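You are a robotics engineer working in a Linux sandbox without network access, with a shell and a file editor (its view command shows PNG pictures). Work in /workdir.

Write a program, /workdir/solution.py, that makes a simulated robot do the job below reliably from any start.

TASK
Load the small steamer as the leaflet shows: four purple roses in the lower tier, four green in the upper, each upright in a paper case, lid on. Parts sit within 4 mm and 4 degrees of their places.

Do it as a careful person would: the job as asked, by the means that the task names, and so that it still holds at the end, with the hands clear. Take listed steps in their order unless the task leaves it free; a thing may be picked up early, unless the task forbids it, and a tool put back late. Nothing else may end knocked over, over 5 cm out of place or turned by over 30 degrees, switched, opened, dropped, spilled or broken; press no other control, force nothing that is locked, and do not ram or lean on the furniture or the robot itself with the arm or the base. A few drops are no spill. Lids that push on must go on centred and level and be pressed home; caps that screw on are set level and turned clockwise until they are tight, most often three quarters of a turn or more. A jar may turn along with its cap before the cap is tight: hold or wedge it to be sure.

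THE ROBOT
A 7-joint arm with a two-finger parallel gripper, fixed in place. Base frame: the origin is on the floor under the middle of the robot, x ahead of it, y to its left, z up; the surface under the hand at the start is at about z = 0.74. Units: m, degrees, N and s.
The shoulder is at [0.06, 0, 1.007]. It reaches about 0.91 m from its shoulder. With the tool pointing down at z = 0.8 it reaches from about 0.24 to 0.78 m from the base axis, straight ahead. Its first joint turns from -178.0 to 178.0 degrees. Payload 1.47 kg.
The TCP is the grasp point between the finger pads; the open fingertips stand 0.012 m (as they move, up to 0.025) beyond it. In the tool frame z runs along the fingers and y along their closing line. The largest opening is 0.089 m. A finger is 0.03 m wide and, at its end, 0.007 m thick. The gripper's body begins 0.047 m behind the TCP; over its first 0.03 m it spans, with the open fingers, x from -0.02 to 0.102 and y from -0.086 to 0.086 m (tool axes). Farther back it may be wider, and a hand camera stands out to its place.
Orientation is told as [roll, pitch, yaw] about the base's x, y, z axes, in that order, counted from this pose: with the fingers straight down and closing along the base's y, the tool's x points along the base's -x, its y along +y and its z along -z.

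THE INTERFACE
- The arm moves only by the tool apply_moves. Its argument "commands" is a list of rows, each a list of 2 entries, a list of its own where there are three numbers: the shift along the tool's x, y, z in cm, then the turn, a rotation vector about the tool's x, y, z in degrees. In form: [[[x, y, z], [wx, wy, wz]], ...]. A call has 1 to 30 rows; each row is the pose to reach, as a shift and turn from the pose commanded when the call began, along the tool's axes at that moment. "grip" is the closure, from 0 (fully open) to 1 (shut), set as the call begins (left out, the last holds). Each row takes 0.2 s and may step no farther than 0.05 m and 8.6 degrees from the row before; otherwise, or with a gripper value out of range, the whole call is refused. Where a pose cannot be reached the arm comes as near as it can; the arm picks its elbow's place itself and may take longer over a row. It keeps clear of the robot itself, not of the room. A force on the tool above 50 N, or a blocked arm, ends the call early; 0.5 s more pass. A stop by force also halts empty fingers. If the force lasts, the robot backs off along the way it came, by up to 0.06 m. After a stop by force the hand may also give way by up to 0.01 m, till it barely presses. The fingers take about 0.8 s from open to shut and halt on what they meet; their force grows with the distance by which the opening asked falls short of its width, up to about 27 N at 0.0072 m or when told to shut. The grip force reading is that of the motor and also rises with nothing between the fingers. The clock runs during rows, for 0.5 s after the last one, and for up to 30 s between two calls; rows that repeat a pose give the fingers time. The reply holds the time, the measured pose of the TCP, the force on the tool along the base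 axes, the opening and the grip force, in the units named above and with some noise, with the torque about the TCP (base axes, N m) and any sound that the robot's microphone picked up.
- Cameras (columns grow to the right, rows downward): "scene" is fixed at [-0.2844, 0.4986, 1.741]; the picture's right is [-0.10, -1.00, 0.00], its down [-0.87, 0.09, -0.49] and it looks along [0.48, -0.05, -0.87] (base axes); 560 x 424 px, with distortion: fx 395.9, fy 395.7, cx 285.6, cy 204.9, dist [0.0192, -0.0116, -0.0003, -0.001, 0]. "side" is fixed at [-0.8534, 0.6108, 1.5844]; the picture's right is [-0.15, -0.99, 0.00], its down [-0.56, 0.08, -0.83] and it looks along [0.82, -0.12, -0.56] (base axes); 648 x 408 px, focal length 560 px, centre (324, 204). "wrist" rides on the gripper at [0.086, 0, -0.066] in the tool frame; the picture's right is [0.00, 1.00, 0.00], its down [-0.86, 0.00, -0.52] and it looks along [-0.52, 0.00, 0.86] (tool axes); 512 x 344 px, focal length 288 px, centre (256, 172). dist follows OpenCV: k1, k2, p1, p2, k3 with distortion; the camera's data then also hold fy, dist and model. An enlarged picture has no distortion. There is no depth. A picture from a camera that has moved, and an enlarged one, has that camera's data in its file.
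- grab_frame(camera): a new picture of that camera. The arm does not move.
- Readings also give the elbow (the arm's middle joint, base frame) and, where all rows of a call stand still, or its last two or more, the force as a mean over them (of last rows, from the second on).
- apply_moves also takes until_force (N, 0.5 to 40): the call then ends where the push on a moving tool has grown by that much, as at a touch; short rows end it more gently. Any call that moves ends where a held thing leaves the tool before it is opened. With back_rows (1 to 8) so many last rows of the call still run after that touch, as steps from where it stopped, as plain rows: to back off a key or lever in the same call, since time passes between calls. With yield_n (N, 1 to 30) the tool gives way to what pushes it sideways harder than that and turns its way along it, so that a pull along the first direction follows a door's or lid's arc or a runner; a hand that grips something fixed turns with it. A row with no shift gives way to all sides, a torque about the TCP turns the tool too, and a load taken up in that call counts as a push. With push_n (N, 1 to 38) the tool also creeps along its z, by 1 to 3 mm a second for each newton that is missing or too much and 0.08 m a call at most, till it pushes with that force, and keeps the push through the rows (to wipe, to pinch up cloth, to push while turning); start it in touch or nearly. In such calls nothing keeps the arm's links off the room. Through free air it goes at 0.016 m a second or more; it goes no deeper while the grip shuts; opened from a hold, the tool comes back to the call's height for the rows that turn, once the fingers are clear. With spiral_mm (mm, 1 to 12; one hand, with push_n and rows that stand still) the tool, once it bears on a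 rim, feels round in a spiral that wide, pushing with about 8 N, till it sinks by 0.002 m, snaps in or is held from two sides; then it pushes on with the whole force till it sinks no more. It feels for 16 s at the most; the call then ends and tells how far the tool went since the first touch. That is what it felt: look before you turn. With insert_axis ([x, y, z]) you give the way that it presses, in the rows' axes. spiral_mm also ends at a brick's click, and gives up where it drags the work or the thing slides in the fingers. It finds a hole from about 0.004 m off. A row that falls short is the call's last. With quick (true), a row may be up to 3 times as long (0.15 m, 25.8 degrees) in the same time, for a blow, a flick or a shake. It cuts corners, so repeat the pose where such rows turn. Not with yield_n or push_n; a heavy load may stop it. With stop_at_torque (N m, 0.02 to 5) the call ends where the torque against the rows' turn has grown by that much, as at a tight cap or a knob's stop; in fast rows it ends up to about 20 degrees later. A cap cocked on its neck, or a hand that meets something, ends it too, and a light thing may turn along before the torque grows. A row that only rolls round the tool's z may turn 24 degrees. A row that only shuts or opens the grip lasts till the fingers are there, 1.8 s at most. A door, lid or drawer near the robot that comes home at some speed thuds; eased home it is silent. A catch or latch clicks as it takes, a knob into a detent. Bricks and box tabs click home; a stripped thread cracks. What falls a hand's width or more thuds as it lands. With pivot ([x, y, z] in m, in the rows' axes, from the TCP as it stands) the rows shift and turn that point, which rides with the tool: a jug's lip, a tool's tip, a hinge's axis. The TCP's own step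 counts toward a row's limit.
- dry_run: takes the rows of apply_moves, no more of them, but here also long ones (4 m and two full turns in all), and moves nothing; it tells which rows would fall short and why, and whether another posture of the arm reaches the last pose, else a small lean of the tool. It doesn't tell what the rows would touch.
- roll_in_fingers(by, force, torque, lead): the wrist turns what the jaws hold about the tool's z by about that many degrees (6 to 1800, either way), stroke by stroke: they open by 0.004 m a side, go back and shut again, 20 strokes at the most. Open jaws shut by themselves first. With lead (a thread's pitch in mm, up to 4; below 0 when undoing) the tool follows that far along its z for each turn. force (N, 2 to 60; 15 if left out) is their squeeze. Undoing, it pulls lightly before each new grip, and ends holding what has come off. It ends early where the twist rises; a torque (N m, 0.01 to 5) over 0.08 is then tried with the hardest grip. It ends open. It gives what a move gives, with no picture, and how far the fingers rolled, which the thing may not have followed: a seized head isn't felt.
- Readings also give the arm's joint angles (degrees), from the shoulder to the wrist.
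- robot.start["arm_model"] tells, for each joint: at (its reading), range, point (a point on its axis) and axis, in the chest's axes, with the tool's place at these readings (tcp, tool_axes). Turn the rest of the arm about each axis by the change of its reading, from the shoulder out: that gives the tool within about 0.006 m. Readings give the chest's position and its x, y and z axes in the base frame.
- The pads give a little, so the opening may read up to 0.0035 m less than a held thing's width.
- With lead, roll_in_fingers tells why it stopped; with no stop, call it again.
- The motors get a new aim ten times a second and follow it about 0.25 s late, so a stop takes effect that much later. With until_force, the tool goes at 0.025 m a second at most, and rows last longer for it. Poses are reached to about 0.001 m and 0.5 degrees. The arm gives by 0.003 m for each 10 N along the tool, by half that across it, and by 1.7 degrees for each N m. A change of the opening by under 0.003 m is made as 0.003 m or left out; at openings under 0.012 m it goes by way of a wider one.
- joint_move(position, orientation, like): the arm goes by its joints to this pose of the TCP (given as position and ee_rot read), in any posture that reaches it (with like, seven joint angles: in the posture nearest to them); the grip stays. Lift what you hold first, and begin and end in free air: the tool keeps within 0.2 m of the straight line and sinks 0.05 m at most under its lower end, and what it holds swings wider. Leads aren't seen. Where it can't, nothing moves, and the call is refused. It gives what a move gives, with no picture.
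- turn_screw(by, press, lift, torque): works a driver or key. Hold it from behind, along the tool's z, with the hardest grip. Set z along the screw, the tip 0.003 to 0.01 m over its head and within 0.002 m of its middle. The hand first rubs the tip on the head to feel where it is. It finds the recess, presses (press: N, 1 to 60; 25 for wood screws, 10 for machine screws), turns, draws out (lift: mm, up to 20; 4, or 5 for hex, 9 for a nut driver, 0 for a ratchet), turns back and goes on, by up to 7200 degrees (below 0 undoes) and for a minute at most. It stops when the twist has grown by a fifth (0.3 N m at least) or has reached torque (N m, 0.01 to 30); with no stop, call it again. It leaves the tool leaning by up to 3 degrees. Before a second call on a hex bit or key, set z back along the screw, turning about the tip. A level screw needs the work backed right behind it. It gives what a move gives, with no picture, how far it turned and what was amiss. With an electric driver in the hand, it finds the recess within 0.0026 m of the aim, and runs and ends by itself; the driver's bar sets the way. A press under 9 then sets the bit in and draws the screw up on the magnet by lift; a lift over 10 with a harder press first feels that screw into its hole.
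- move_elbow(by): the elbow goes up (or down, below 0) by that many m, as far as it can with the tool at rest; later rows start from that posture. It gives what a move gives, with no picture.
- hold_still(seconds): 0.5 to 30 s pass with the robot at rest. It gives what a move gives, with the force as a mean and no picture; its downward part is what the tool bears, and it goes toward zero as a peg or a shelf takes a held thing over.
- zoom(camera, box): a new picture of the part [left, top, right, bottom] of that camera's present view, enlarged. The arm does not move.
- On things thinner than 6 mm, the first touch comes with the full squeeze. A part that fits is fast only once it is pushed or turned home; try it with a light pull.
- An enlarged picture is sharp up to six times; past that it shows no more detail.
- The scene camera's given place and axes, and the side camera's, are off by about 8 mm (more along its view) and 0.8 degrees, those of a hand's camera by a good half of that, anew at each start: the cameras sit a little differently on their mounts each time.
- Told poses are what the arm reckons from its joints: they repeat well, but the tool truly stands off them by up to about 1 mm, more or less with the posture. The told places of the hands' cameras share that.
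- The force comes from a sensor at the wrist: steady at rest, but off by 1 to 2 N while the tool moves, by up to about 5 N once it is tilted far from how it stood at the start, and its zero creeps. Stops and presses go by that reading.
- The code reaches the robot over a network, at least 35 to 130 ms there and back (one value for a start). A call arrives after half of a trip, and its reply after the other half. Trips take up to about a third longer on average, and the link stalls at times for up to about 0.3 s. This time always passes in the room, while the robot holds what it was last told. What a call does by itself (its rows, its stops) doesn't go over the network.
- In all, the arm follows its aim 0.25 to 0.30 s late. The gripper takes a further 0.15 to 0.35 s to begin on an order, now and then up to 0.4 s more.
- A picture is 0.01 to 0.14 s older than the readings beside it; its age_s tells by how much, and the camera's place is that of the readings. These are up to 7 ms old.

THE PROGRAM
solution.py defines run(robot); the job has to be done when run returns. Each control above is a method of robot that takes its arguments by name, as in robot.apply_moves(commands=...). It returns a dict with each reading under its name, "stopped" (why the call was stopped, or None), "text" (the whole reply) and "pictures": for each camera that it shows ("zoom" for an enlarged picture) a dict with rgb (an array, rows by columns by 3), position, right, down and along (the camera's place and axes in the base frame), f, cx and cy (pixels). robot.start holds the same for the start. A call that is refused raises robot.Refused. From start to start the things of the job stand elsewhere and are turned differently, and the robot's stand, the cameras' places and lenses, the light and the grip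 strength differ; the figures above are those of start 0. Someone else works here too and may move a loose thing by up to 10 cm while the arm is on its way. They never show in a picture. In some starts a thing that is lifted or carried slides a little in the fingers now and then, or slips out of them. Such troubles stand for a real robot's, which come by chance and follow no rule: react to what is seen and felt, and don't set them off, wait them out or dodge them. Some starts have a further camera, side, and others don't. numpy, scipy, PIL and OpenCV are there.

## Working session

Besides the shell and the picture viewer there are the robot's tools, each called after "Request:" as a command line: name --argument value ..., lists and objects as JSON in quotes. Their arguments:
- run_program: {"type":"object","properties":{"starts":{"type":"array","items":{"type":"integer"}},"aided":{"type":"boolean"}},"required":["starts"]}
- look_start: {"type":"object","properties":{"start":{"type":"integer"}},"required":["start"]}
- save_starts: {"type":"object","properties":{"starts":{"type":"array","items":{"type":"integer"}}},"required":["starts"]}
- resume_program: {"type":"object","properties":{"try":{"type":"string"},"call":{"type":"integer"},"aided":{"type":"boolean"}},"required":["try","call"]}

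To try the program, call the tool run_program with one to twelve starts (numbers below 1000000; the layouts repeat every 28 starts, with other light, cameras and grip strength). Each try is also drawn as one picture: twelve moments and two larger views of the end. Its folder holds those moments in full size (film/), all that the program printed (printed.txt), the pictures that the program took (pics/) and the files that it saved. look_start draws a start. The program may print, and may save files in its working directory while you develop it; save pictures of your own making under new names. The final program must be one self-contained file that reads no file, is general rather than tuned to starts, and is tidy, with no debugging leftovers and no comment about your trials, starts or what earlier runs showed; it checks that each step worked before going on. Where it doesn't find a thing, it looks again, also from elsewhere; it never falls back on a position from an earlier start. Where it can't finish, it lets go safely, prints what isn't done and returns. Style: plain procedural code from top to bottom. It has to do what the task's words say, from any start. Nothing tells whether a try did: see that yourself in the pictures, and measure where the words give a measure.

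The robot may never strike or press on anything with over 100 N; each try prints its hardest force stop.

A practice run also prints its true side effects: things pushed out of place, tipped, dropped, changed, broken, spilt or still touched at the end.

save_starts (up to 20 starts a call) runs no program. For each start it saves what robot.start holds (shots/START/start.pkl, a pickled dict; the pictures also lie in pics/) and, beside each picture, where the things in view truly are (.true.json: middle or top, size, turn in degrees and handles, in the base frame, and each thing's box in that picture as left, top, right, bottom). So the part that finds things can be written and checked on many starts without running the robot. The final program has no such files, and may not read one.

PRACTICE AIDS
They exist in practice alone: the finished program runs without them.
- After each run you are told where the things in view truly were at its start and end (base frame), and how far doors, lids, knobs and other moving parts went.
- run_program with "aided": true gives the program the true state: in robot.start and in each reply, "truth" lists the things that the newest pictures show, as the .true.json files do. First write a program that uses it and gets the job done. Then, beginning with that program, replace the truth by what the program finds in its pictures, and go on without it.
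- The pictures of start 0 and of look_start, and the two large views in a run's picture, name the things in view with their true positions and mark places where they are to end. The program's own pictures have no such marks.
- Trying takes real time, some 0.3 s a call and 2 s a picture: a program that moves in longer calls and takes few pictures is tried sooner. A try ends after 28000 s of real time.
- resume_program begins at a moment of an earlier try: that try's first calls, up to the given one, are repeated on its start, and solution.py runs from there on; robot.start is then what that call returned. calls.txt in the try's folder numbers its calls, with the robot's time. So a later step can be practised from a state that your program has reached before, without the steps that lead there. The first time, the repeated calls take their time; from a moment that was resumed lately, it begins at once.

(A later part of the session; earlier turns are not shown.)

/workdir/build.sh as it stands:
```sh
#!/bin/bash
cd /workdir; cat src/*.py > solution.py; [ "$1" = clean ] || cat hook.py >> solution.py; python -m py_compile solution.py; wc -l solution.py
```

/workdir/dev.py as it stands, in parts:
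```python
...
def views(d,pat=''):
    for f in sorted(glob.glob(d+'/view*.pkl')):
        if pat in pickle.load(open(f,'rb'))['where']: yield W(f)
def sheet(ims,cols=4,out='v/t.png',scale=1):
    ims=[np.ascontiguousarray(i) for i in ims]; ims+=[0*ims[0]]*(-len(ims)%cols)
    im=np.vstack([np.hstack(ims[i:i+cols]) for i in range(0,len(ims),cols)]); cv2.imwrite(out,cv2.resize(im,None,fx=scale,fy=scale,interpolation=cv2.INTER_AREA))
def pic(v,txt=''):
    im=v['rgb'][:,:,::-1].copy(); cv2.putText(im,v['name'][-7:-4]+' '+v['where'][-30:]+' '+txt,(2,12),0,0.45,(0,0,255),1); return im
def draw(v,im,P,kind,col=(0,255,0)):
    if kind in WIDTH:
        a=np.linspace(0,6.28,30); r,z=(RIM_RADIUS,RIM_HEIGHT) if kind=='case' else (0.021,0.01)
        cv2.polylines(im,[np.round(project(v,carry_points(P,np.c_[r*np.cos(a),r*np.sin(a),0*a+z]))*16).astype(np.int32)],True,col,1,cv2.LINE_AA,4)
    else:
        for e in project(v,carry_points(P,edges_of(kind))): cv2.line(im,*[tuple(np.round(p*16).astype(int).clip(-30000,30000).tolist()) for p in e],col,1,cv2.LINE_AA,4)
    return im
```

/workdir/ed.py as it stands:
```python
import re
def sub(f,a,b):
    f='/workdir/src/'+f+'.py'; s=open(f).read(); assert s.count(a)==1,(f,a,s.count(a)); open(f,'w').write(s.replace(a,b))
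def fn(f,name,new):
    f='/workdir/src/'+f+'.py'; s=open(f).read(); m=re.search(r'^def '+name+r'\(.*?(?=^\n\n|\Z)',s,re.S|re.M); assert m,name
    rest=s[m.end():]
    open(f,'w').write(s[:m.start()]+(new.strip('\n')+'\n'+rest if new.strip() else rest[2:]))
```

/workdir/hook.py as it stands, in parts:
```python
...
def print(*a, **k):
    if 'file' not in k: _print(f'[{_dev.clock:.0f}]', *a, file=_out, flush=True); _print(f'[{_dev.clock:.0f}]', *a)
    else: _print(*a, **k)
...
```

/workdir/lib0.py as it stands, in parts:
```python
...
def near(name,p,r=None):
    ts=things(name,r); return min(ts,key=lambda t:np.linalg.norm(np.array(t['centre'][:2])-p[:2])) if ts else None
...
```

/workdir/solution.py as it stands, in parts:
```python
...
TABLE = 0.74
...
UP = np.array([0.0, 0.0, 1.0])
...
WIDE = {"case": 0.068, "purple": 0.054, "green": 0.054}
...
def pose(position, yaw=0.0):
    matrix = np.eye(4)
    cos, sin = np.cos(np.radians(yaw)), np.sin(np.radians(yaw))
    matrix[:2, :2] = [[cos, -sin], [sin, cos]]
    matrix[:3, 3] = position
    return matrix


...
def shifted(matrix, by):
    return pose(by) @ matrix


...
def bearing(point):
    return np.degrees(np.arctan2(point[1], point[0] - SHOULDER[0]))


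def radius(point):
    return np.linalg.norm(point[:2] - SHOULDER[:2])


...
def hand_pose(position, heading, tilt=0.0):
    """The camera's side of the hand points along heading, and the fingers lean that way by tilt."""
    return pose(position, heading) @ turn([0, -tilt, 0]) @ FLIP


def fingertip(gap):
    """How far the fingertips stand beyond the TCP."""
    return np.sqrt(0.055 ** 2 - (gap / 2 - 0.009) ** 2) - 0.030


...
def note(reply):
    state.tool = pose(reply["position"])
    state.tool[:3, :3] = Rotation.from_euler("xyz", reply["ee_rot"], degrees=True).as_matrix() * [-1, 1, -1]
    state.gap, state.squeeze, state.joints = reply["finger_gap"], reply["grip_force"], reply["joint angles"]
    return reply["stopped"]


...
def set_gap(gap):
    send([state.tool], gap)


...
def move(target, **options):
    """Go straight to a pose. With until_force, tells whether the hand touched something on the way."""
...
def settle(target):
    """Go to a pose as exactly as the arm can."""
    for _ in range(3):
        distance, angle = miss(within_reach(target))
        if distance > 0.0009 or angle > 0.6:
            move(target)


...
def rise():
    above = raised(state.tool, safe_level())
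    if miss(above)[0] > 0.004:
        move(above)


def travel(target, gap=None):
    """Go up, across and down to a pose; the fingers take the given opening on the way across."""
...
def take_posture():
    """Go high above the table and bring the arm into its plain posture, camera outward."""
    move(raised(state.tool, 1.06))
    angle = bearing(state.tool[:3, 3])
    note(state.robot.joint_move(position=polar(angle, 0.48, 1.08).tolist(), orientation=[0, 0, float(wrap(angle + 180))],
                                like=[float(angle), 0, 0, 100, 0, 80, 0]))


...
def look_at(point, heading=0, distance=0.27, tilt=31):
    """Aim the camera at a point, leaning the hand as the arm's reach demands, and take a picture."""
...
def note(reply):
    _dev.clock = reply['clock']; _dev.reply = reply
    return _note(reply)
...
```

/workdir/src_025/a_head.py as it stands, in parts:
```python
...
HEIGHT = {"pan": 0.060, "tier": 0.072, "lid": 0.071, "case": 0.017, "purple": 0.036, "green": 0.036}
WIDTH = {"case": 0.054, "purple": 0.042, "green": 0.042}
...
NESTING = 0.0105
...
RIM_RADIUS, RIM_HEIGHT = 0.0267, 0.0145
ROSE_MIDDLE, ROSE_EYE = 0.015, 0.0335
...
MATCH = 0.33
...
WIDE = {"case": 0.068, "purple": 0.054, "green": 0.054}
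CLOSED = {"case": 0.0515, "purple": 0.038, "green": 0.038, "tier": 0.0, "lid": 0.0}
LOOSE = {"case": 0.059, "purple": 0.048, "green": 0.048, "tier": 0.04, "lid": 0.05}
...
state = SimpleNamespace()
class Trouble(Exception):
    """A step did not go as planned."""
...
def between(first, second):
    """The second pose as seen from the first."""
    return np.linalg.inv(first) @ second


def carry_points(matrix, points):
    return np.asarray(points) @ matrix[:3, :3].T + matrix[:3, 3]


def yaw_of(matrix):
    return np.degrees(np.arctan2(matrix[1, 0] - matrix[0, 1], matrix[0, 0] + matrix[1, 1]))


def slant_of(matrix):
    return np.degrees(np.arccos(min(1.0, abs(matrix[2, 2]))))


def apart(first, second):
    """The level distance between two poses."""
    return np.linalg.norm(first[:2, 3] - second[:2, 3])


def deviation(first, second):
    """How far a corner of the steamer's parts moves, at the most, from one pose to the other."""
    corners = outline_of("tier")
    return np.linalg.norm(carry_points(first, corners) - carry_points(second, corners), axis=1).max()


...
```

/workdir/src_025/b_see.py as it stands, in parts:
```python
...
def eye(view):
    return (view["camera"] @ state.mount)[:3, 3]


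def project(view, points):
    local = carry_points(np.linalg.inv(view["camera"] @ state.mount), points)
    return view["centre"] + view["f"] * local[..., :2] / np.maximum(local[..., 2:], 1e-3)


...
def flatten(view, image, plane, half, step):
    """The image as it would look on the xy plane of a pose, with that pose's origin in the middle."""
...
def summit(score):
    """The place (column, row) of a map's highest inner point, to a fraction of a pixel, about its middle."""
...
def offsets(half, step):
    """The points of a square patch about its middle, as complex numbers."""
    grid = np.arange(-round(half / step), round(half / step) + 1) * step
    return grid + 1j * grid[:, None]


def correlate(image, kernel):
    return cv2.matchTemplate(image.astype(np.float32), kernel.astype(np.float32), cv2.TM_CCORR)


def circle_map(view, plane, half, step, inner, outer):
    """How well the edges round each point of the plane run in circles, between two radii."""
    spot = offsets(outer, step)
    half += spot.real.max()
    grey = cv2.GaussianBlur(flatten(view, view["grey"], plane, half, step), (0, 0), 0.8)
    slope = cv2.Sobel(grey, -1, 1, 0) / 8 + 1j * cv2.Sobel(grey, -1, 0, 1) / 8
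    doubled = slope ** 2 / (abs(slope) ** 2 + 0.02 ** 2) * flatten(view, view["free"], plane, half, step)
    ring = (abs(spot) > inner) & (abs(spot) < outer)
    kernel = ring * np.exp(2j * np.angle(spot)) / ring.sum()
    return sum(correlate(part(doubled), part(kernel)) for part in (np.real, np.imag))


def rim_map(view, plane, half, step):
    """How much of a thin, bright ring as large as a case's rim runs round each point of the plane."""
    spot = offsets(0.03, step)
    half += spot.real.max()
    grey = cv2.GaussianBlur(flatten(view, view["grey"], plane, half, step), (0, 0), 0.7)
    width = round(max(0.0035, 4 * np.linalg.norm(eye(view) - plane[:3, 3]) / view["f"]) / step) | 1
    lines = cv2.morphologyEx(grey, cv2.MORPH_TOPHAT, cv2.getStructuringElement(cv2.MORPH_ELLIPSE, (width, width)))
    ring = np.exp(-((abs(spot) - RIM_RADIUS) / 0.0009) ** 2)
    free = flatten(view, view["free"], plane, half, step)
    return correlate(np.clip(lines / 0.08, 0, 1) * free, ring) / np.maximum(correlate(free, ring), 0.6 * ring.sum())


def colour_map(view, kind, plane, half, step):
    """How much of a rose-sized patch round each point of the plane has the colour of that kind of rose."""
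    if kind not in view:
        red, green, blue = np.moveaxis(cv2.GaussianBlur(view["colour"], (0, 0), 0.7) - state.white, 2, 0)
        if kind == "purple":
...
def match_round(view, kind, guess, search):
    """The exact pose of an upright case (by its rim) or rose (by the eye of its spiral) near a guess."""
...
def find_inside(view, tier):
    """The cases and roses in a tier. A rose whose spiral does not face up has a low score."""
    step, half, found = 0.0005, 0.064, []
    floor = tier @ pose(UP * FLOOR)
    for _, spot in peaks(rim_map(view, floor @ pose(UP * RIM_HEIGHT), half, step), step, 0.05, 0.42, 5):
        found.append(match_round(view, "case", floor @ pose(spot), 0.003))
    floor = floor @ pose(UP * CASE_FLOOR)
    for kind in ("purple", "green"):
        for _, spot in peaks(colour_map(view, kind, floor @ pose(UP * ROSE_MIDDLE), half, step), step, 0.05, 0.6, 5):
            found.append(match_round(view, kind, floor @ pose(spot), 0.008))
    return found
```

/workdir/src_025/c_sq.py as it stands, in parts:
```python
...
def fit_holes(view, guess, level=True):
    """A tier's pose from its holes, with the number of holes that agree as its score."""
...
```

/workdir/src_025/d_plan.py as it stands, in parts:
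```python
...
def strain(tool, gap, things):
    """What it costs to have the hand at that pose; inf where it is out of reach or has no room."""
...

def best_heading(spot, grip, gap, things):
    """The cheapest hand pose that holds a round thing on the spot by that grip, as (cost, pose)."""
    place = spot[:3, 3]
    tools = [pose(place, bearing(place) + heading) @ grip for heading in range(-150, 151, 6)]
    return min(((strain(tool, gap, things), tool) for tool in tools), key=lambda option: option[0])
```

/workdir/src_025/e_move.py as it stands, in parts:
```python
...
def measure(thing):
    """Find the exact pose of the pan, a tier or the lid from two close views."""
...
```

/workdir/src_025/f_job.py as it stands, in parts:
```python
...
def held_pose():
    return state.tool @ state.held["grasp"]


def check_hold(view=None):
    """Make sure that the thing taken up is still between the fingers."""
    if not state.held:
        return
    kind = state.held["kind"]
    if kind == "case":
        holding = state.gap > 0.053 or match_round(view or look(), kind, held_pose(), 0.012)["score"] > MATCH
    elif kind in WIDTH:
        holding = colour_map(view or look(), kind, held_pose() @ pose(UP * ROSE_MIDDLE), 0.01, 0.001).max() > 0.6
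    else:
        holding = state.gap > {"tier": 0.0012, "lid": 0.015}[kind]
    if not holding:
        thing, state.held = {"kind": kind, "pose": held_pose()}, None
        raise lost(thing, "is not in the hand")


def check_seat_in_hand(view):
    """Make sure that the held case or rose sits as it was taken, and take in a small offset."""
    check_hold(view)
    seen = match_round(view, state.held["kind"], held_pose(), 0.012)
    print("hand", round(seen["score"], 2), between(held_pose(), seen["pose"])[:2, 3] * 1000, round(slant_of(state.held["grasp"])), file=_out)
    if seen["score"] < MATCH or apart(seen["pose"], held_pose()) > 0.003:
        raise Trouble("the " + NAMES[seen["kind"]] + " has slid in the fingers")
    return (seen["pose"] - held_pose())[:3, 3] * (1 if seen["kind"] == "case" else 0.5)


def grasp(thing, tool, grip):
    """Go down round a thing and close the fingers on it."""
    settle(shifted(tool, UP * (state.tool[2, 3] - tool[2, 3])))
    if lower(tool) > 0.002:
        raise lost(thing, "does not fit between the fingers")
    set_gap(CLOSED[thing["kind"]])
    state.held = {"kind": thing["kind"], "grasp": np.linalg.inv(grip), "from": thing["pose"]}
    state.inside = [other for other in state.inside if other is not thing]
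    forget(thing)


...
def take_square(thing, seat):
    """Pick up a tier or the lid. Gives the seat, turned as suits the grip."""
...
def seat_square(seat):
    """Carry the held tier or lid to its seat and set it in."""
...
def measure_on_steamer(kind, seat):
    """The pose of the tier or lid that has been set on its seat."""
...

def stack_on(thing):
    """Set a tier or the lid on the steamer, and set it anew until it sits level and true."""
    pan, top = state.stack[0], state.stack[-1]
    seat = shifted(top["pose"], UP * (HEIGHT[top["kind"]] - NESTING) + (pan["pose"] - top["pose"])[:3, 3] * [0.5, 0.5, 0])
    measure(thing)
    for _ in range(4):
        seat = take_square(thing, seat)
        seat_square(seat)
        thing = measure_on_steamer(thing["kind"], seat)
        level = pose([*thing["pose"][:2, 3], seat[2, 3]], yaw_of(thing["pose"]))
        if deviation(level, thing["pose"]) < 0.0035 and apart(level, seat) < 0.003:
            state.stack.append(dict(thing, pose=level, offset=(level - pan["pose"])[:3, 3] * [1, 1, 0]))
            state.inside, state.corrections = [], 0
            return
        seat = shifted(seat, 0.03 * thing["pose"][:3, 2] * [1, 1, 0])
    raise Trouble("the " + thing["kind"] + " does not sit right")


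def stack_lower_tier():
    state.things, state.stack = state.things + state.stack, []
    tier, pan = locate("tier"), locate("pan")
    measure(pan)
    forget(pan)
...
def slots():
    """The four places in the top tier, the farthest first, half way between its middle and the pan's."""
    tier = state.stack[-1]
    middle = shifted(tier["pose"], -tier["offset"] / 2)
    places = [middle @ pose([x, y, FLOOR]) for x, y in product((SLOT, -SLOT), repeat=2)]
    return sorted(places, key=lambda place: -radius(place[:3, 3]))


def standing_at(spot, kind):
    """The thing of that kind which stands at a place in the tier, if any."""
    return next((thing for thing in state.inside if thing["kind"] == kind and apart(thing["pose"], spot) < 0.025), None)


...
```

```bash
cd /workdir; python - <<'E'
from ed import *
fn('b_see','circle_map','''
def slope_of(grey):
    """The brightness gradient, as complex numbers."""
    return (cv2.Sobel(grey, -1, 1, 0) + 1j * cv2.Sobel(grey, -1, 0, 1)) / 8


def circle_map(view, plane, half, step, inner, outer):
    """How well the edges round each point of the plane run in circles, between two radii."""
    spot = offsets(outer, step)
    half += spot.real.max()
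    slope = slope_of(cv2.GaussianBlur(flatten(view, view["grey"], plane, half, step), (0, 0), 0.8))
    doubled = slope ** 2 / (abs(slope) ** 2 + 0.02 ** 2) * flatten(view, view["free"], plane, half, step)
    ring = (abs(spot) > inner) & (abs(spot) < outer)
    return correlate(doubled, ring * np.exp(2j * np.angle(spot)) / ring.sum())
''')
fn('b_see','correlate','''
def correlate(image, kernel):
    parts = (np.real, np.imag) if np.iscomplexobj(kernel) else (np.real,)
    return sum(cv2.matchTemplate(np.float32(part(image)), np.float32(part(kernel)), cv2.TM_CCORR) for part in parts)
''')
fn('b_see','rim_map','''
def rim_map(view, plane, half, step):
    """How much of a thin, bright ring as large as a case's rim runs round each point of the plane."""
    spot = offsets(0.031, step)
    half += spot.real.max()
    pixel = max(0.00085, np.linalg.norm(eye(view) - plane[:3, 3]) / view["f"])
    grey = cv2.GaussianBlur(flatten(view, view["grey"], plane, half, step), (0, 0), 0.8)
    free = flatten(view, view["free"], plane, half, step)
    brush = cv2.getStructuringElement(cv2.MORPH_ELLIPSE, (round(4 * pixel / step) | 1,) * 2)
    lines = np.clip(cv2.morphologyEx(grey, cv2.MORPH_TOPHAT, brush) / 0.075, 0, 1) * free
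    slope = slope_of(grey)
    slope *= free / np.hypot(abs(slope), 1.3e-5 / pixel)
    inner, ring, outer = (np.exp(-((abs(spot) - RIM_RADIUS - side * pixel) / 0.0008) ** 2) for side in (-1.3, 0, 1.3))
    score = correlate(lines, ring) + correlate(slope, (inner - outer) / 2 * np.exp(1j * np.angle(spot)))
    return score / 2 / np.maximum(correlate(free, ring), 0.6 * ring.sum())
''')
sub('b_see','step, 0.05, 0.42, 5)','step, 0.05, 0.35, 5)')
E
cat > t9.py <<'E'
from dev import *
from collections import defaultdict
R=defaultdict(list)
for d in sorted(glob.glob('runs/02[345]*')):
    for v in views(d,''):
        w=v['where']
        def both(P,tag,s=0.012):
            m=match_round(v,'case',P,s); R[tag].append((m['score'],*(m['pose']-P)[:2,3]*1000))
        if state.held and state.held['kind'] in WIDTH:
            both(v['tool']@state.held['grasp'],'held '+state.held['kind'][:4]+(' set' if 'set_round' in w else ''))
        elif w.endswith('take_round'):
            t=min(state.things+state.inside,key=lambda t:apart(t['pose'],v['tool'])); both(t['pose'],'hover '+t['kind'][:4])
        elif 'inspect' in w:
            tier=state.stack[-1]; tier['pose']=fit_holes(v,tier['pose'])['pose']; tier.setdefault('offset',np.zeros(3))
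            state.inside=find_inside(v,tier['pose'])
            for sp in slots():
                c=standing_at(sp,'case') is not None; r=any(standing_at(sp,x) is not None for x in('purple','green'))
                both(sp,f'slot case={c} rose={r}',0.008)
            R['strays'].append((len([t for t in state.inside if min(apart(t['pose'],s) for s in slots())>0.02]),))
for k in sorted(R):
    print(k,len(R[k]),np.percentile(R[k],[0,2,10,50,90,98,100],axis=0).T[0])
E
time python t9.py
```

```text
held case 53 [0.03 0.14 0.38 0.61 0.7  0.79 0.81]
held case set 46 [0.23 0.28 0.58 0.69 0.78 0.8  0.81]
held gree 28 [0.13 0.14 0.15 0.18 0.25 0.29 0.31]
held gree set 24 [0.1  0.1  0.23 0.29 0.33 0.38 0.42]
held purp 29 [0.13 0.13 0.14 0.19 0.24 0.33 0.4 ]
held purp set 25 [0.21 0.21 0.22 0.27 0.31 0.33 0.34]
hover case 52 [0.62 0.69 0.73 0.8  0.84 0.87 0.88]
hover gree 27 [0.09 0.09 0.11 0.13 0.18 0.37 0.55]
hover purp 41 [0.05 0.09 0.11 0.14 0.55 0.61 0.67]
slot case=False rose=False 262 [0.07 0.1  0.11 0.13 0.16 0.18 0.2 ]
slot case=True rose=False 270 [0.51 0.57 0.63 0.71 0.79 0.81 0.85]
slot case=True rose=True 208 [0.42 0.51 0.57 0.65 0.71 0.75 0.79]
strays 185 [0. 0. 0. 0. 0. 0. 1.]
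real	0m43.310s
user	0m42.930s
sys	0m1.934s
```

```bash
cd /workdir; python - <<'E'
import json,glob
t=json.load(open(sorted(glob.glob('shots/3/*scene*.true.json')+glob.glob('shots/3/pics/*scene*.true.json'))[0]))
for x in (t if isinstance(t,list) else t['things'])[:20]: print(x)
E
cat exp.py | head -50
```

```text
{'name': 'small steamer pan', 'centre': [0.733, 0.076, 0.77], 'size': [0.228, 0.17, 0.06], 'yaw': -95.0, 'tilt': 0, 'foot_top_z': [0.74, 0.8], 'box': [220, 119, 312, 189]}
{'name': 'small steamer tier', 'centre': [0.728, 0.337, 0.776], 'size': [0.228, 0.17, 0.072], 'yaw': -97.0, 'tilt': 0, 'foot_top_z': [0.74, 0.812], 'box': [141, 160, 248, 249]}
{'name': 'paper case', 'centre': [0.575, 0.231, 0.748], 'size': [0.056, 0.053, 0.017], 'yaw': -22.0, 'tilt': 0, 'foot_top_z': [0.74, 0.757], 'box': [265, 205, 288, 226]}
{'name': 'purple dough rose', 'centre': [0.43, -0.108, 0.758], 'size': [0.042, 0.042, 0.036], 'yaw': -103.0, 'tilt': 0, 'foot_top_z': [0.74, 0.776], 'box': [393, 159, 410, 176]}
{'name': 'paper case', 'centre': [0.453, 0.577, 0.748], 'size': [0.056, 0.053, 0.017], 'yaw': 17.0, 'tilt': 0, 'foot_top_z': [0.74, 0.757], 'box': [192, 335, 223, 365]}
{'name': 'purple dough rose', 'centre': [0.565, -0.115, 0.758], 'size': [0.042, 0.042, 0.036], 'yaw': -10.0, 'tilt': 0, 'foot_top_z': [0.74, 0.776], 'box': [352, 139, 365, 156]}
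{'name': 'paper case', 'centre': [0.62, 0.647, 0.748], 'size': [0.056, 0.053, 0.017], 'yaw': 85.0, 'tilt': 0, 'foot_top_z': [0.74, 0.757], 'box': [100, 312, 132, 342]}
{'name': 'purple dough rose', 'centre': [0.49, -0.453, 0.758], 'size': [0.042, 0.042, 0.036], 'yaw': -96.0, 'tilt': 0, 'foot_top_z': [0.74, 0.776], 'box': [430, 98, 444, 113]}
{'name': 'paper case', 'centre': [0.579, 0.366, 0.748], 'size': [0.056, 0.053, 0.017], 'yaw': 111.0, 'tilt': 0, 'foot_top_z': [0.74, 0.757], 'box': [224, 237, 249, 260]}
{'name': 'purple dough rose', 'centre': [0.443, -0.233, 0.758], 'size': [0.042, 0.042, 0.036], 'yaw': 64.0, 'tilt': 0, 'foot_top_z': [0.74, 0.776], 'box': [412, 135, 426, 152]}
{'name': 'small steamer tier', 'centre': [0.715, -0.24, 0.776], 'size': [0.228, 0.17, 0.072], 'yaw': -89.0, 'tilt': 0, 'foot_top_z': [0.74, 0.812], 'box': [300, 74, 379, 135]}
{'name': 'paper case', 'centre': [0.485, 0.209, 0.748], 'size': [0.056, 0.053, 0.017], 'yaw': 85.0, 'tilt': 0, 'foot_top_z': [0.74, 0.757], 'box': [302, 217, 326, 238]}
{'name': 'green dough rose', 'centre': [0.546, -0.231, 0.758], 'size': [0.042, 0.042, 0.036], 'yaw': -73.0, 'tilt': 0, 'foot_top_z': [0.74, 0.776], 'box': [378, 123, 392, 139]}
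{'name': 'paper case', 'centre': [0.449, 0.302, 0.748], 'size': [0.056, 0.053, 0.017], 'yaw': 57.0, 'tilt': 0, 'foot_top_z': [0.74, 0.757], 'box': [289, 248, 315, 271]}
{'name': 'green dough rose', 'centre': [0.515, -0.314, 0.758], 'size': [0.042, 0.042, 0.036], 'yaw': 47.0, 'tilt': 0, 'foot_top_z': [0.74, 0.776], 'box': [402, 114, 416, 130]}
{'name': 'paper case', 'centre': [0.453, 0.395, 0.748], 'size': [0.056, 0.053, 0.017], 'yaw': -70.0, 'tilt': 0, 'foot_top_z': [0.74, 0.757], 'box': [259, 273, 286, 299]}
VAR=dict(A=dict(),W=dict(wait=5),H=dict(same=1),T=dict(w=0.0372),U=dict(w=0.0372,wait=5))
def run(robot):
    init(robot); home()
    out=open('log.txt','w')
    ros=[t for t in things('rose') if 0.42<np.hypot(t['centre'][0]-0.06,t['centre'][1])<0.7]
    ros.sort(key=lambda t:-np.hypot(t['centre'][0]-0.06,t['centre'][1]))
    P=np.array(ros[0]['centre'][:2]); over(P,frame(az(P)),0.86); gw(0.054); a=az(P)
    for name,v in VAR.items():
        up,w=0.009,v.get('w',0.038); log=[]
        def mark(r): return ('S' if r['stopped'] else 'k' if abs(r['finger_gap']-w-0.0005)>0.0013 else '.')
        for k in range(12):
            R=frame(a+(0 if v.get('same') else 5*k-27))
            T=lambda P:np.array([*P,0.74+up+tip(0.038)])
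            t=near('rose',np.r_[P,0],robot.grab_frame(camera='wrist')); d=np.linalg.norm(P-t['centre'][:2]); P=np.array(t['centre'][:2])
            if d>0.005: over(T(P),R,0.83)
            go(T(P),R); m=mark(gw(w))
            for j in range(v.get('wait',0)): m+=mark(robot.hold_still(seconds=0.5))
            m+='|'
            for dd in ([0,0,0.008],[0,0,0.004],[0,0.003,0],[0,-0.006,0],[0,0.006,0],[0,-0.003,0]): m+=mark(go(s.cp+dd))
            t=near('rose',s.p,robot.grab_frame(camera='wrist')); held=t['centre'][2]>0.7595
            log.append(m+('' if held else 'L')); P=np.array(t['centre'][:2])
            if held: go([s.p[0],s.p[1],s.p[2]-(t['centre'][2]-0.761)])
            gw(0.056)
        print(name,*log,file=out,flush=True)
    out.close()
```

```bash
cd /workdir; cat > x1.py <<'E'


def truth(word, near=None):
    T = [t for t in state.robot.grab_frame(camera="scene")["truth"] if word in t["name"]]
    return T if near is None else min(T, key=lambda t: np.linalg.norm(np.array(t["centre"][:2]) - near[:2]))
def run(robot):
    vars(state).update(robot=robot, mount=np.eye(4), held=None, things=[], stack=[], inside=[], seen=[], shades=[], doubts=[])
    note(robot.start); T0 = robot.start["truth"]
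    take_posture()
    ros = sorted([t for t in T0 if "rose" in t["name"]], key=lambda t: abs(radius(np.array(t["centre"])) - 0.56))
    P = np.array([*ros[0]["centre"][:2], TABLE])
    for h in (0.009, 0.015, 0.018, 0.021, 0.025):
        tool = hand_pose(P + UP * h, bearing(P), 0) @ pose([0, 0, -fingertip(0.038)])
        out = []
        for g in (0.039, 0.038, 0.037, 0.036, 0.035, 0.034, 0.033, 0.032, 0.030, 0.028, 0.026):
            if not out: travel(shifted(tool, UP * 0.03), 0.054); settle(tool)
            set_gap(g); note(robot.hold_still(seconds=0.5)); out.append(f"{g*1000:.0f}:{state.gap*1000:.1f}/{state.squeeze}")
            s = state.squeeze; set_gap(0.048)
            if s > 2.5: break
        print(h, *out)
    rise()
    for kind, word in (("purple", "rose"), ("case", "case")):
        L = sorted([t for t in T0 if word in t["name"]], key=lambda t: abs(radius(np.array(t["centre"])) - 0.56))
        for t, (a, b, drop) in zip(L, ((0, 40, 0.05), (-20, 45, 0.05), (-30, 60, 0.05), (0, 20, 0.15))):
            P = np.array([*t["centre"][:2], TABLE])
            tool = hand_pose(P + UP * 0.012, bearing(P), a) @ pose([0, 0, -fingertip(0.04)])
            try:
                travel(shifted(tool, UP * 0.03), WIDE[kind]); settle(tool); set_gap(0.0375 if word == "rose" else 0.0495)
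                move(shifted(tool, UP * 0.08)); move(hand_pose(P + UP * (drop + 0.03), bearing(P), b)); set_gap(0.075); robot.hold_still(seconds=2)
                rise(); look_at(P); r = robot.grab_frame(camera="wrist")["truth"]
                q = min([x for x in r if word in x["name"]], key=lambda x: np.linalg.norm(np.array(x["centre"][:2]) - P[:2]))
                print(word, a, b, drop, (np.array(q["centre"]) - P).round(3), q["size"], q["tilt"], q["foot_top_z"])
            except Trouble as e: print(e); rise()
E
./build.sh; cat x1.py >> solution.py
```

```text
1317 solution.py
```

Request:
run_program --starts '[3,8]' --aided true

```text
start 3: the program ran to its end; ended at 391 s after 270 calls; force stops 0; side effects: mini rose purple on the floor; mini rose green broken; picture: runs/026_start3/film.png
truly, at the start (base frame, m): small steamer pan middle [0.733, 0.076, 0.77], turned -95.0 degrees; small steamer tier middle [0.728, 0.337, 0.776], turned -97.0 degrees; paper case middle [0.575, 0.231, 0.748], turned -22.0 degrees; purple dough rose middle [0.43, -0.108, 0.758], turned -103.0 degrees; paper case middle [0.453, 0.577, 0.748], turned 17.0 degrees; purple dough rose middle [0.565, -0.115, 0.758], turned -10.0 degrees; paper case middle [0.62, 0.647, 0.748], turned 85.0 degrees; purple dough rose middle [0.49, -0.453, 0.758], turned -96.0 degrees; paper case middle [0.579, 0.366, 0.748], turned 111.0 degrees; purple dough rose middle [0.443, -0.233, 0.758], turned 64.0 degrees; small steamer tier middle [0.715, -0.24, 0.776], turned -89.0 degrees; paper case middle [0.485, 0.209, 0.748], turned 85.0 degrees; green dough rose middle [0.546, -0.231, 0.758], turned -73.0 degrees; paper case middle [0.449, 0.302, 0.748], turned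 57.0 degrees; green dough rose middle [0.515, -0.314, 0.758], turned 47.0 degrees; paper case middle [0.453, 0.395, 0.748], turned -70.0 degrees
truly, at the end (base frame, m): small steamer pan middle [0.733, 0.076, 0.77], turned -95.0 degrees; small steamer tier middle [0.728, 0.337, 0.776], turned -97.0 degrees; paper case middle [0.615, 0.243, 0.748], turned -16.0 degrees; purple dough rose middle [0.43, -0.108, 0.758], turned -103.0 degrees; paper case middle [0.453, 0.577, 0.748], turned 17.0 degrees; purple dough rose middle [0.565, -0.115, 0.758], turned -10.0 degrees; paper case middle [0.62, 0.647, 0.748], turned 85.0 degrees; purple dough rose middle [0.641, -0.567, 0.02], turned -171.0 degrees; paper case middle [0.583, 0.371, 0.748], turned 102.0 degrees; purple dough rose middle [0.443, -0.233, 0.758], turned 64.0 degrees; small steamer tier middle [0.689, -0.288, 0.776], turned -102.0 degrees; paper case middle [0.485, 0.209, 0.748], turned 85.0 degrees; green dough rose middle [0.573, -0.192, 0.76], turned 60.0 degrees; paper case middle [0.491, 0.316, 0.748], turned 108.0 degrees; green dough rose middle [0.516, -0.314, 0.758], turned 41.0 degrees; paper case middle [0.468, 0.405, 0.748], turned -69.0 degrees
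[42] 0.009 39:39.7/1.1 38:38.9/0.1 37:37.2/1.6 36:36.3/1.6 35:36.3/1.3 34:33.6/2.2 33:33.2/2.4 32:32.8/2.7
[87] 0.015 39:38.9/0.0 38:37.6/0.0 37:36.7/0.1 36:36.3/0.5 35:34.4/1.6 34:34.0/1.2 33:33.6/1.6 32:32.8/0.8 30:30.9/2.2 28:28.3/5.6
[133] 0.018 39:38.9/0.1 38:38.0/0.0 37:36.7/0.0 36:35.9/0.0 35:34.9/0.0 34:34.0/0.1 33:32.8/0.1 32:31.9/0.1 30:30.4/0.9 28:27.5/1.2 26:26.9/2.6
[180] 0.021 39:38.9/0.0 38:37.6/0.1 37:36.7/0.2 36:35.7/0.0 35:34.9/0.0 34:33.6/0.1 33:32.8/0.1 32:31.5/0.1 30:30.0/0.9 28:28.3/1.0 26:26.5/0.6
[227] 0.025 39:39.3/0.1 38:38.4/0.1 37:37.2/0.2 36:36.3/0.1 35:35.3/0.0 34:34.4/0.1 33:33.2/0.2 32:32.3/0.0 30:30.4/0.0 28:28.3/0.1 26:26.5/0.2
[248] rose 0 40 0.05 [0.   0.   0.02] [0.042, 0.042, 0.036] 0 [0.74, 0.776]
[268] rose -20 45 0.05 [0.03 0.04 0.02] [0.042, 0.042, 0.036] 112 [0.729, 0.791]
[279] the arm does not get to its goal
[301] rose 0 20 0.15 [0.03 0.14 0.02] [0.042, 0.042, 0.036] 0 [0.74, 0.776]
[327] case 0 40 0.05 [0.01 0.01 0.01] [0.056, 0.053, 0.017] 0 [0.74, 0.757]
[349] case -20 45 0.05 [0.04 0.01 0.01] [0.056, 0.053, 0.017] 0 [0.74, 0.757]
[374] case -30 60 0.05 [0.04 0.01 0.01] [0.056, 0.053, 0.017] 0 [0.74, 0.757]
[391] case 0 20 0.15 [0.   0.01 0.01] [0.056, 0.053, 0.017] 0 [0.74, 0.757]

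start 8: the program ran to its end; ended at 375 s after 252 calls; force stops 0; side effects: mini rose purple broken; picture: runs/026_start8/film.png
truly, at the start (base frame, m): small steamer pan middle [0.555, 0.513, 0.77], turned 134.0 degrees; small steamer tier middle [0.347, 0.678, 0.776], turned -51.0 degrees; paper case middle [0.284, 0.457, 0.748], turned -90.0 degrees; purple dough rose middle [0.622, 0.136, 0.758], turned -2.0 degrees; paper case middle [0.187, 0.492, 0.748], turned -42.0 degrees; purple dough rose middle [0.518, 0.216, 0.758], turned 68.0 degrees; paper case middle [0.16, 0.577, 0.748], turned -27.0 degrees; purple dough rose middle [0.516, 0.112, 0.758], turned 107.0 degrees; paper case middle [0.183, 0.811, 0.748], turned -120.0 degrees; purple dough rose middle [0.741, -0.046, 0.758], turned 42.0 degrees; small steamer tier middle [0.704, 0.324, 0.776], turned 40.0 degrees; paper case middle [0.239, 0.361, 0.748], turned 58.0 degrees; green dough rose middle [0.422, 0.157, 0.758], turned 130.0 degrees; paper case middle [0.067, 0.702, 0.748], turned 124.0 degrees; green dough rose middle [0.705, 0.114, 0.758], turned 71.0 degrees; paper case middle [0.052, 0.57, 0.748], turned -131.0 degrees
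truly, at the end (base frame, m): small steamer pan middle [0.555, 0.513, 0.77], turned 134.0 degrees; small steamer tier middle [0.35, 0.684, 0.776], turned -51.0 degrees; paper case middle [0.284, 0.457, 0.748], turned -90.0 degrees; purple dough rose middle [0.623, 0.135, 0.758], turned -1.0 degrees; paper case middle [0.19, 0.496, 0.748], turned -39.0 degrees; purple dough rose middle [0.49, 0.206, 0.758], turned 108.0 degrees; paper case middle [0.166, 0.613, 0.748], turned -27.0 degrees; purple dough rose middle [0.542, 0.073, 0.76], turned -77.0 degrees; paper case middle [0.183, 0.811, 0.748], turned -120.0 degrees; purple dough rose middle [0.741, -0.046, 0.758], turned 42.0 degrees; small steamer tier middle [0.705, 0.325, 0.776], turned 40.0 degrees; paper case middle [0.239, 0.361, 0.748], turned 58.0 degrees; green dough rose middle [0.422, 0.157, 0.758], turned 130.0 degrees; paper case middle [0.067, 0.702, 0.748], turned 124.0 degrees; green dough rose middle [0.863, 0.175, 0.758], turned 57.0 degrees; paper case middle [0.058, 0.593, 0.748], turned -130.0 degrees
[44] 0.009 39:39.2/1.9 38:38.7/0.9 37:37.2/1.2 36:36.3/1.1 35:35.6/1.7 34:34.1/1.2 33:34.1/2.0 32:33.2/2.8
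[84] 0.015 39:38.7/0.1 38:38.1/0.1 37:37.2/0.7 36:35.2/1.1 35:35.6/1.0 34:34.3/1.5 33:33.2/2.3 32:33.2/2.4 30:31.9/3.9
[125] 0.018 39:38.7/0.1 38:37.6/0.1 37:37.2/1.5 36:36.1/0.7 35:35.2/1.4 34:34.3/1.9 33:34.3/0.0 32:33.2/2.5 30:31.2/2.6
[169] 0.021 39:38.7/0.1 38:38.1/0.0 37:36.7/0.1 36:36.1/0.0 35:34.8/0.1 34:34.1/0.2 33:33.7/0.5 32:32.8/1.1 30:30.8/2.1 28:29.3/4.4
[219] 0.025 39:39.2/0.1 38:38.1/0.0 37:37.2/0.1 36:36.1/0.1 35:35.2/0.0 34:34.1/0.1 33:33.2/0.0 32:31.9/0.1 30:30.4/1.0 28:29.3/1.5 26:27.5/3.9
[239] rose 0 40 0.05 [ 0.   -0.    0.02] [0.042, 0.042, 0.036] 0 [0.74, 0.776]
[260] rose -20 45 0.05 [-0.03 -0.01  0.02] [0.042, 0.042, 0.036] 180 [0.74, 0.776]
[283] rose -30 60 0.05 [ 0.03 -0.04  0.02] [0.042, 0.042, 0.036] 90 [0.735, 0.786]
[300] rose 0 20 0.15 [-0.08  0.02  0.02] [0.042, 0.042, 0.036] 0 [0.74, 0.776]
[326] case 0 40 0.05 [0.01 0.02 0.01] [0.056, 0.053, 0.017] 0 [0.74, 0.757]
[348] case -20 45 0.05 [0.01 0.04 0.01] [0.056, 0.053, 0.017] 0 [0.74, 0.757]
[356] the arm was stopped in row 4: the arm was blocked (hand on something outside); the commanded pose is now the measured one
[375] case 0 20 0.15 [0.   0.   0.01] [0.056, 0.053, 0.017] 0 [0.74, 0.757]
```

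```bash
cd /workdir; grep -h -E "seated" runs/02[345]*/printed.txt | sed -E 's/ +/ /g' | cut -c1-150 | head -70; grep -h "left the tool" runs/02[0-5]*/log.txt | awk '{print $2}' | sed -E 's/.*(bring|stack_on|chore)\///' | sort | uniq -c
```

```text
[128] seated tier 44 [-1.43 1.17 -0.1 ] [-0.12 -0.39 -0.16] world [1.84 0.15] from pan [1.84 0.15]
[173] seated tier 49 [ 0.82 -1.32 -0.38] [ 0.05 0.45 -0.37] world [ 1.5 -0.39] from pan [ 2.38 -0.3 ]
[220] seated lid 0.41 [ 1.14 -0.08 -0.69] [0. 0. 0.01] world [0.88 0.72] from pan [1.97 0.62]
[127] seated tier 47 [ 1.1 -0.07 0.37] [-0.47 -0.13 0.06] world [ 0.81 -0.76] from pan [ 0.81 -0.76]
[176] seated tier 49 [-0.07 0.38 -0.08] [0.27 0.09 0.32] world [-0.19 -0.33] from pan [ 0.18 -0.63]
[224] seated lid 0.41 [ 0.25 -0.47 1.2 ] [0. 0. 0.18] world [ 0.52 -0.11] from pan [ 0.59 -0.38]
[163] seated tier 41 [-1.13 0.42 -0.61] [0.29 0.01 0.17] world [ 0.65 -1.02] from pan [ 0.65 -1.02]
[207] seated tier 48 [ 0.87 -0.79 -0.88] [-0.44 0.14 0.21] world [ 0.23 -1.15] from pan [ 0.53 -1.66]
[257] seated lid 0.33 [ 1.06 -1.15 -0.42] [ 0. 0. -0.17] world [1.55 0.17] from pan [ 1.97 -0.58]
[117] seated tier 42 [-1.04 -0.38 -0.39] [-0.34 0.18 0.32] world [-0.33 1.06] from pan [-0.33 1.06]
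[158] seated tier 47 [-0.39 -0.09 -0.44] [0.4 0. 0.09] world [ 0.08 -0.4 ] from pan [-0.11 -0.01]
[204] seated lid 0.39 [ 1.85 0.4 -0.09] [0. 0. 0.13] world [1.87 0.32] from pan [1.9 0.32]
[154] seated tier 44 [ 0.29 -0.1 -0.3 ] [ 0.42 -0.07 0.09] world [-0.15 0.27] from pan [-0.15 0.27]
[201] seated tier 49 [-0.3 -0.05 -0.02] [ 0.22 -0.28 -0. ] world [ 0.26 -0.16] from pan [0.25 0. ]
[250] seated lid 0.37 [-2.3 0.37 0.54] [ 0. 0. -0.11] world [-1.81 -1.47] from pan [-1.76 -1.56]
[105] seated tier 41 [-0.73 2.01 -0.04] [ 0.01 -0.43 0.13] world [ 1.98 -0.82] from pan [ 1.98 -0.82]
[146] seated tier 49 [ 0.96 1.74 -0.12] [0.21 0.34 0.2 ] world [-0.64 1.88] from pan [0.47 1.32]
[192] seated lid 0.41 [ 0.36 -0.51 -0.21] [0. 0. 1.06] world [ 0.62 -0.08] from pan [0.86 0.45]
[190] seated tier 40 [-0.49 -0.74 -0.27] [ 0.36 -0.26 -0.25] world [ 0.78 -0.42] from pan [ 0.78 -0.42]
[662] seated tier 46 [-0.67 0.84 -0.46] [ 0.43 -0.21 -0.47] world [-0.78 -0.74] from pan [-0.42 -1.05]
[1071] seated lid 0.4 [0.42 0.71 0.3 ] [ 0. 0. -0.06] world [0.36 0.74] from pan [0.18 0.21]
[115] seated tier 43 [ 0.93 1.3 -0.14] [-0.21 0.09 0.06] world [1.49 0.58] from pan [1.49 0.58]
[480] seated tier 47 [ 0.99 2.41 -0.64] [-0.39 0.2 0.08] world [2.14 1.48] from pan [3.02 1.88]
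[1012] seated lid 0.35 [ 0.45 -0.03 0.84] [0. 0. 1.4] world [0.27 0.37] from pan [1.81 1.38]
[146] seated tier 41 [0.28 0.4 0.11] [ 0.08 -0.06 0.08] world [-0.49 -0.07] from pan [-0.49 -0.07]
[602] seated tier 46 [-0.29 -0.28 -0.14] [0.29 0.02 0.24] world [ 0.4 -0.02] from pan [0.27 0.16]
[1015] seated lid 0.38 [ 0.24 0.23 -1.02] [ 0. 0. -1.68] world [0.02 0.33] from pan [0.07 0.45]
[152] seated tier 43 [-0.12 -0.53 -0.03] [ 0.24 0.03 -0.17] world [0.47 0.28] from pan [0.47 0.28]
[534] seated tier 49 [ 0.48 -0.5 -0.29] [ 0.36 -0. -0.33] world [0.04 0.69] from pan [0.34 0.75]
[1056] seated lid 0.4 [0.18 1.31 0.93] [ 0. 0. -0.31] world [-0.76 1.08] from pan [-0.49 1.36]
[119] seated tier 44 [-0.98 0.42 -0.46] [ 0.39 -0.06 -0.22] world [ 0.46 -0.97] from pan [ 0.46 -0.97]
[117] seated tier 43 [-1.04 1.38 -0.29] [-0.55 0.18 -0.17] world [0.25 1.71] from pan [0.25 1.71]
[637] seated tier 46 [-1.05 0.42 -0.08] [ 0.45 -0.1 -0. ] world [ 0.43 -1.04] from pan [ 0.91 -0.31]
[1120] seated lid 0.41 [-0.64 -0.16 1.32] [0. 0. 0.] world [ 0.56 -0.35] from pan [ 1.02 -0.44]
      1 fill/set_round/settle/move
      1 fill/take_round/move
      1 recover/put_down/travel/move
      3 set_round/travel/move
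      2 set_round/travel/rise/move
      7 take_round/grasp/set_gap
      9 take_round/move
      1 take_square/move
```

```bash
cd /workdir; cat > t9.py <<'E'
from dev import *
ims=[]
for d in ['runs/025_start8','runs/025_start24','runs/025_start21']:
    for v in views(d,'_round'):
        if state.held and state.held['kind'] in ('purple','green'):
            P=v['tool']@state.held['grasp']; k=state.held['kind']
            a=match_round(v,k,P,0.012); b=match_round(v,k,P,0.0035)
            if apart(a['pose'],P)>0.0025:
                c=summit(colour_map(v,k,P@pose(UP*ROSE_MIDDLE),0.02,0.0005))
                print(v['name'],round(a['score'],2),between(P,a['pose'])[:2,3]*1000,round(b['score'],2),between(P,b['pose'])[:2,3]*1000,c[0]/2,round(slant_of(state.held['grasp'])))
                im=draw(v,pic(v),P,k); e=project(v,carry_points(P,[[0,0,ROSE_EYE]]))[0]; cv2.circle(im,tuple(e.round().astype(int).tolist()),2,(0,0,255),-1)
                e=project(v,carry_points(a['pose'],[[0,0,ROSE_EYE]]))[0]; cv2.circle(im,tuple(e.round().astype(int).tolist()),2,(255,255,0),-1); ims.append(im)
sheet(ims[:6],3)
E
python t9.py
```

```text
runs/025_start8/view052.pkl 0.34 [12.    0.05] 0.34 [ 2.53 -1.46] [ 1.82 -1.14] 0
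runs/025_start8/view055.pkl 0.46 [12.    1.31] 0.36 [ 0.83 -1.79] [-0.75 -0.29] 0
runs/025_start8/view058.pkl 0.37 [12.   1.1] 0.36 [ 1.15 -1.65] [-1.09 -0.07] 0
runs/025_start8/view062.pkl 0.38 [12.    0.13] 0.37 [ 0.64 -1.09] [0.8  0.06] 0
runs/025_start8/view107.pkl 0.33 [12.   -0.22] 0.3 [1.6  0.44] [ 1.54 -0.57] 0
runs/025_start8/view110.pkl 0.44 [ 2.31 -1.33] 0.44 [ 2.31 -1.33] [ 4.02 -0.41] 0
runs/025_start8/view111.pkl 0.36 [3.26 0.28] 0.36 [3.21 0.35] [ 3.1  -0.15] 0
runs/025_start8/view114.pkl 0.44 [ 7.42 -1.15] 0.06 [-2.45  3.5 ] [ 6.97 -0.82] 0
runs/025_start8/view115.pkl 0.47 [ 7.62 -0.46] 0.05 [3.5  0.03] [ 6.86 -0.58] 0
runs/025_start24/view061.pkl 0.46 [6.19 2.15] 0.45 [ 0.83 -1.01] [ 2.51 -0.25] 10
runs/025_start24/view095.pkl -0.0 [-11.5 -11.5] -0.0 [-3. -3.] [ 7.92 20.  ] 10
runs/025_start21/view051.pkl 0.41 [2.9  0.69] 0.41 [2.89 0.69] [1.13 0.28] 0
runs/025_start21/view104.pkl 0.1 [ 2.22 -5.29] 0.07 [ 1.2 -3.5] [16.87 -0.61] 0
runs/025_start21/view105.pkl -0.0 [-11.5 -11.5] 0.0 [-3. -3.] [20.  -1.1] 0
runs/025_start21/view115.pkl 0.4 [ 2.67 -1.34] 0.4 [ 2.67 -1.34] [ 3.86 -0.32] 0
```

View /workdir/v/t.png

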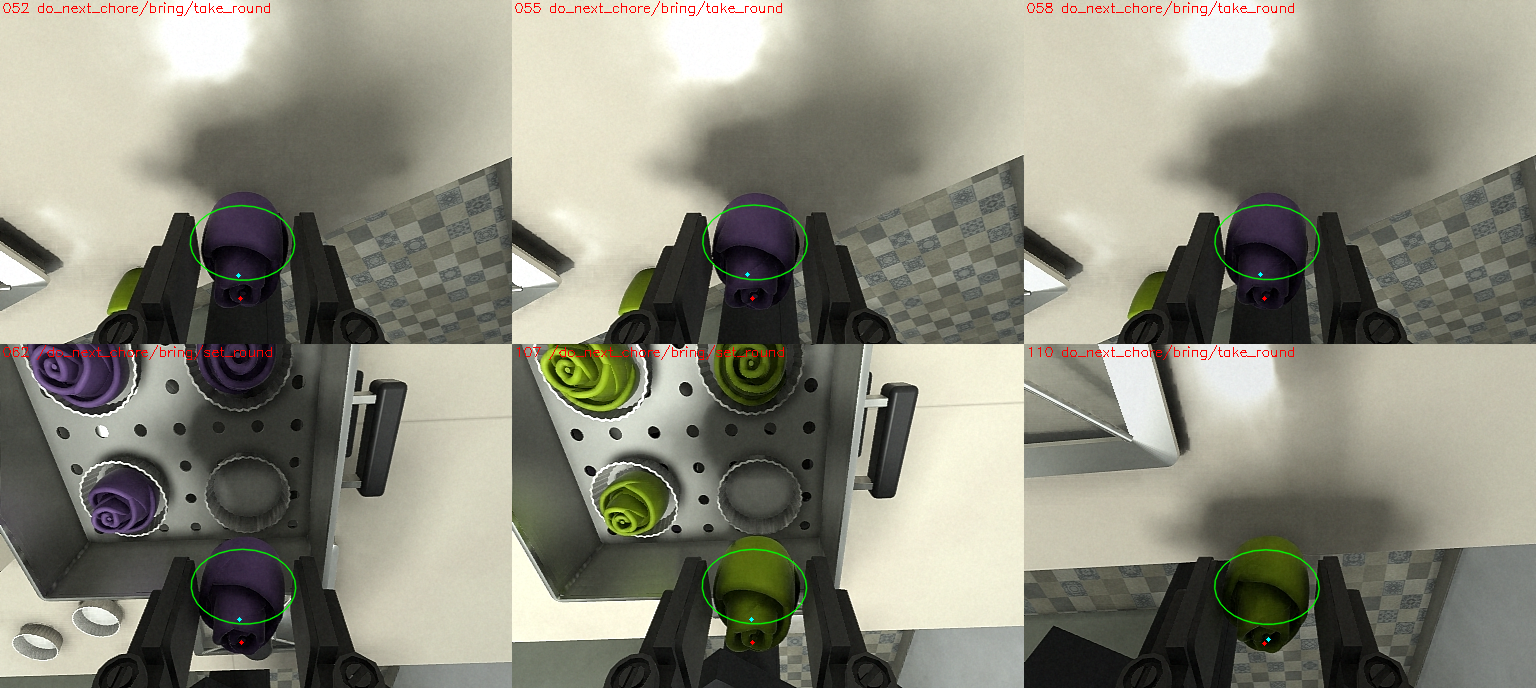

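```bash
cd /workdir; python - <<'E'
from ed import *
sub('a_head','CLOSED = {"case": 0.0515, "purple": 0.038, "green": 0.038,','CLOSED = {"case": 0.0495, "purple": 0.0375, "green": 0.0375,')
sub('f_job','state.gap > 0.053 or','state.gap > CLOSED[kind] + 0.0018 or')
sub('f_job','''    seen = match_round(view, state.held["kind"], held_pose(), 0.012)
''','''    seen = match_round(view, state.held["kind"], held_pose(), 0.004)
''')
sub('f_job','if seen["score"] < MATCH or apart(seen["pose"], held_pose()) > 0.003:','if seen["score"] < 0.75 * MATCH or apart(seen["pose"], held_pose()) > 0.0032:')
sub('f_job','''    settle(shifted(tool, UP * (state.tool[2, 3] - tool[2, 3])))
''','''    state.tried.append(tool)
    settle(shifted(tool, UP * (state.tool[2, 3] - tool[2, 3])))
''')
sub('f_job','''    set_gap(CLOSED[thing["kind"]])
    state.held''','''    set_gap(CLOSED[thing["kind"]])
    note(state.robot.hold_still(seconds=0.5))
    state.held''')
sub('f_job','seen=[], shades=[], doubts=[])','seen=[], shades=[], doubts=[], tried=[])')
fn('d_plan','best_heading','''
def best_heading(spot, grip, gap, things):
    """The cheapest hand pose that holds a round thing on the spot by that grip, as (cost, pose).

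    A pose that has been tried there before costs more.
    """
    place = spot[:3, 3]
    tried = [tool for tool in state.tried if np.linalg.norm(tool[:3, 3] - (spot @ pose(UP * 0.025))[:3, 3]) < 0.03]
    tools = [pose(place, bearing(place) + heading) @ grip for heading in range(-150, 151, 6)]
    costs = [strain(tool, gap, things) + sum(np.linalg.norm(tool - other) < 0.3 for other in tried) for tool in tools]
    return min(costs), tools[np.argmin(costs)]
''')
fn('f_job','stack_on','''
def stack_on(thing):
    """Set a tier or the lid on the steamer, and set it anew until it sits level and true."""
    pan, top = state.stack[0], state.stack[-1]
    middle = (pan["pose"] + top["pose"])[:2, 3] / 2
    seat = pose([*middle, top["pose"][2, 3] + HEIGHT[top["kind"]] - NESTING], yaw_of(top["pose"]))
    measure(thing)
    for tolerance in (0.0026, 0.0028, 0.0032, 0.0036):
        seat = take_square(thing, seat)
        seat_square(seat)
        thing = measure_on_steamer(thing["kind"], seat)
        level = pose([*thing["pose"][:2, 3], seat[2, 3]], yaw_of(thing["pose"]))
        if deviation(level, thing["pose"]) > 0.0035:
            seat = shifted(seat, 0.03 * thing["pose"][:3, 2] * [1, 1, 0])
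        elif max(apart(level, pan["pose"]), apart(level, top["pose"])) > tolerance:
            seat = shifted(seat, [*(middle - level[:2, 3]) / 2, 0])
        else:
            state.stack.append(dict(thing, pose=level, offset=(level - pan["pose"])[:3, 3] * [1, 1, 0]))
            state.inside, state.corrections = [], 0
            return
    raise Trouble("the " + thing["kind"] + " does not sit right")
''')
E
./build.sh
```

```text
1328 solution.py
```

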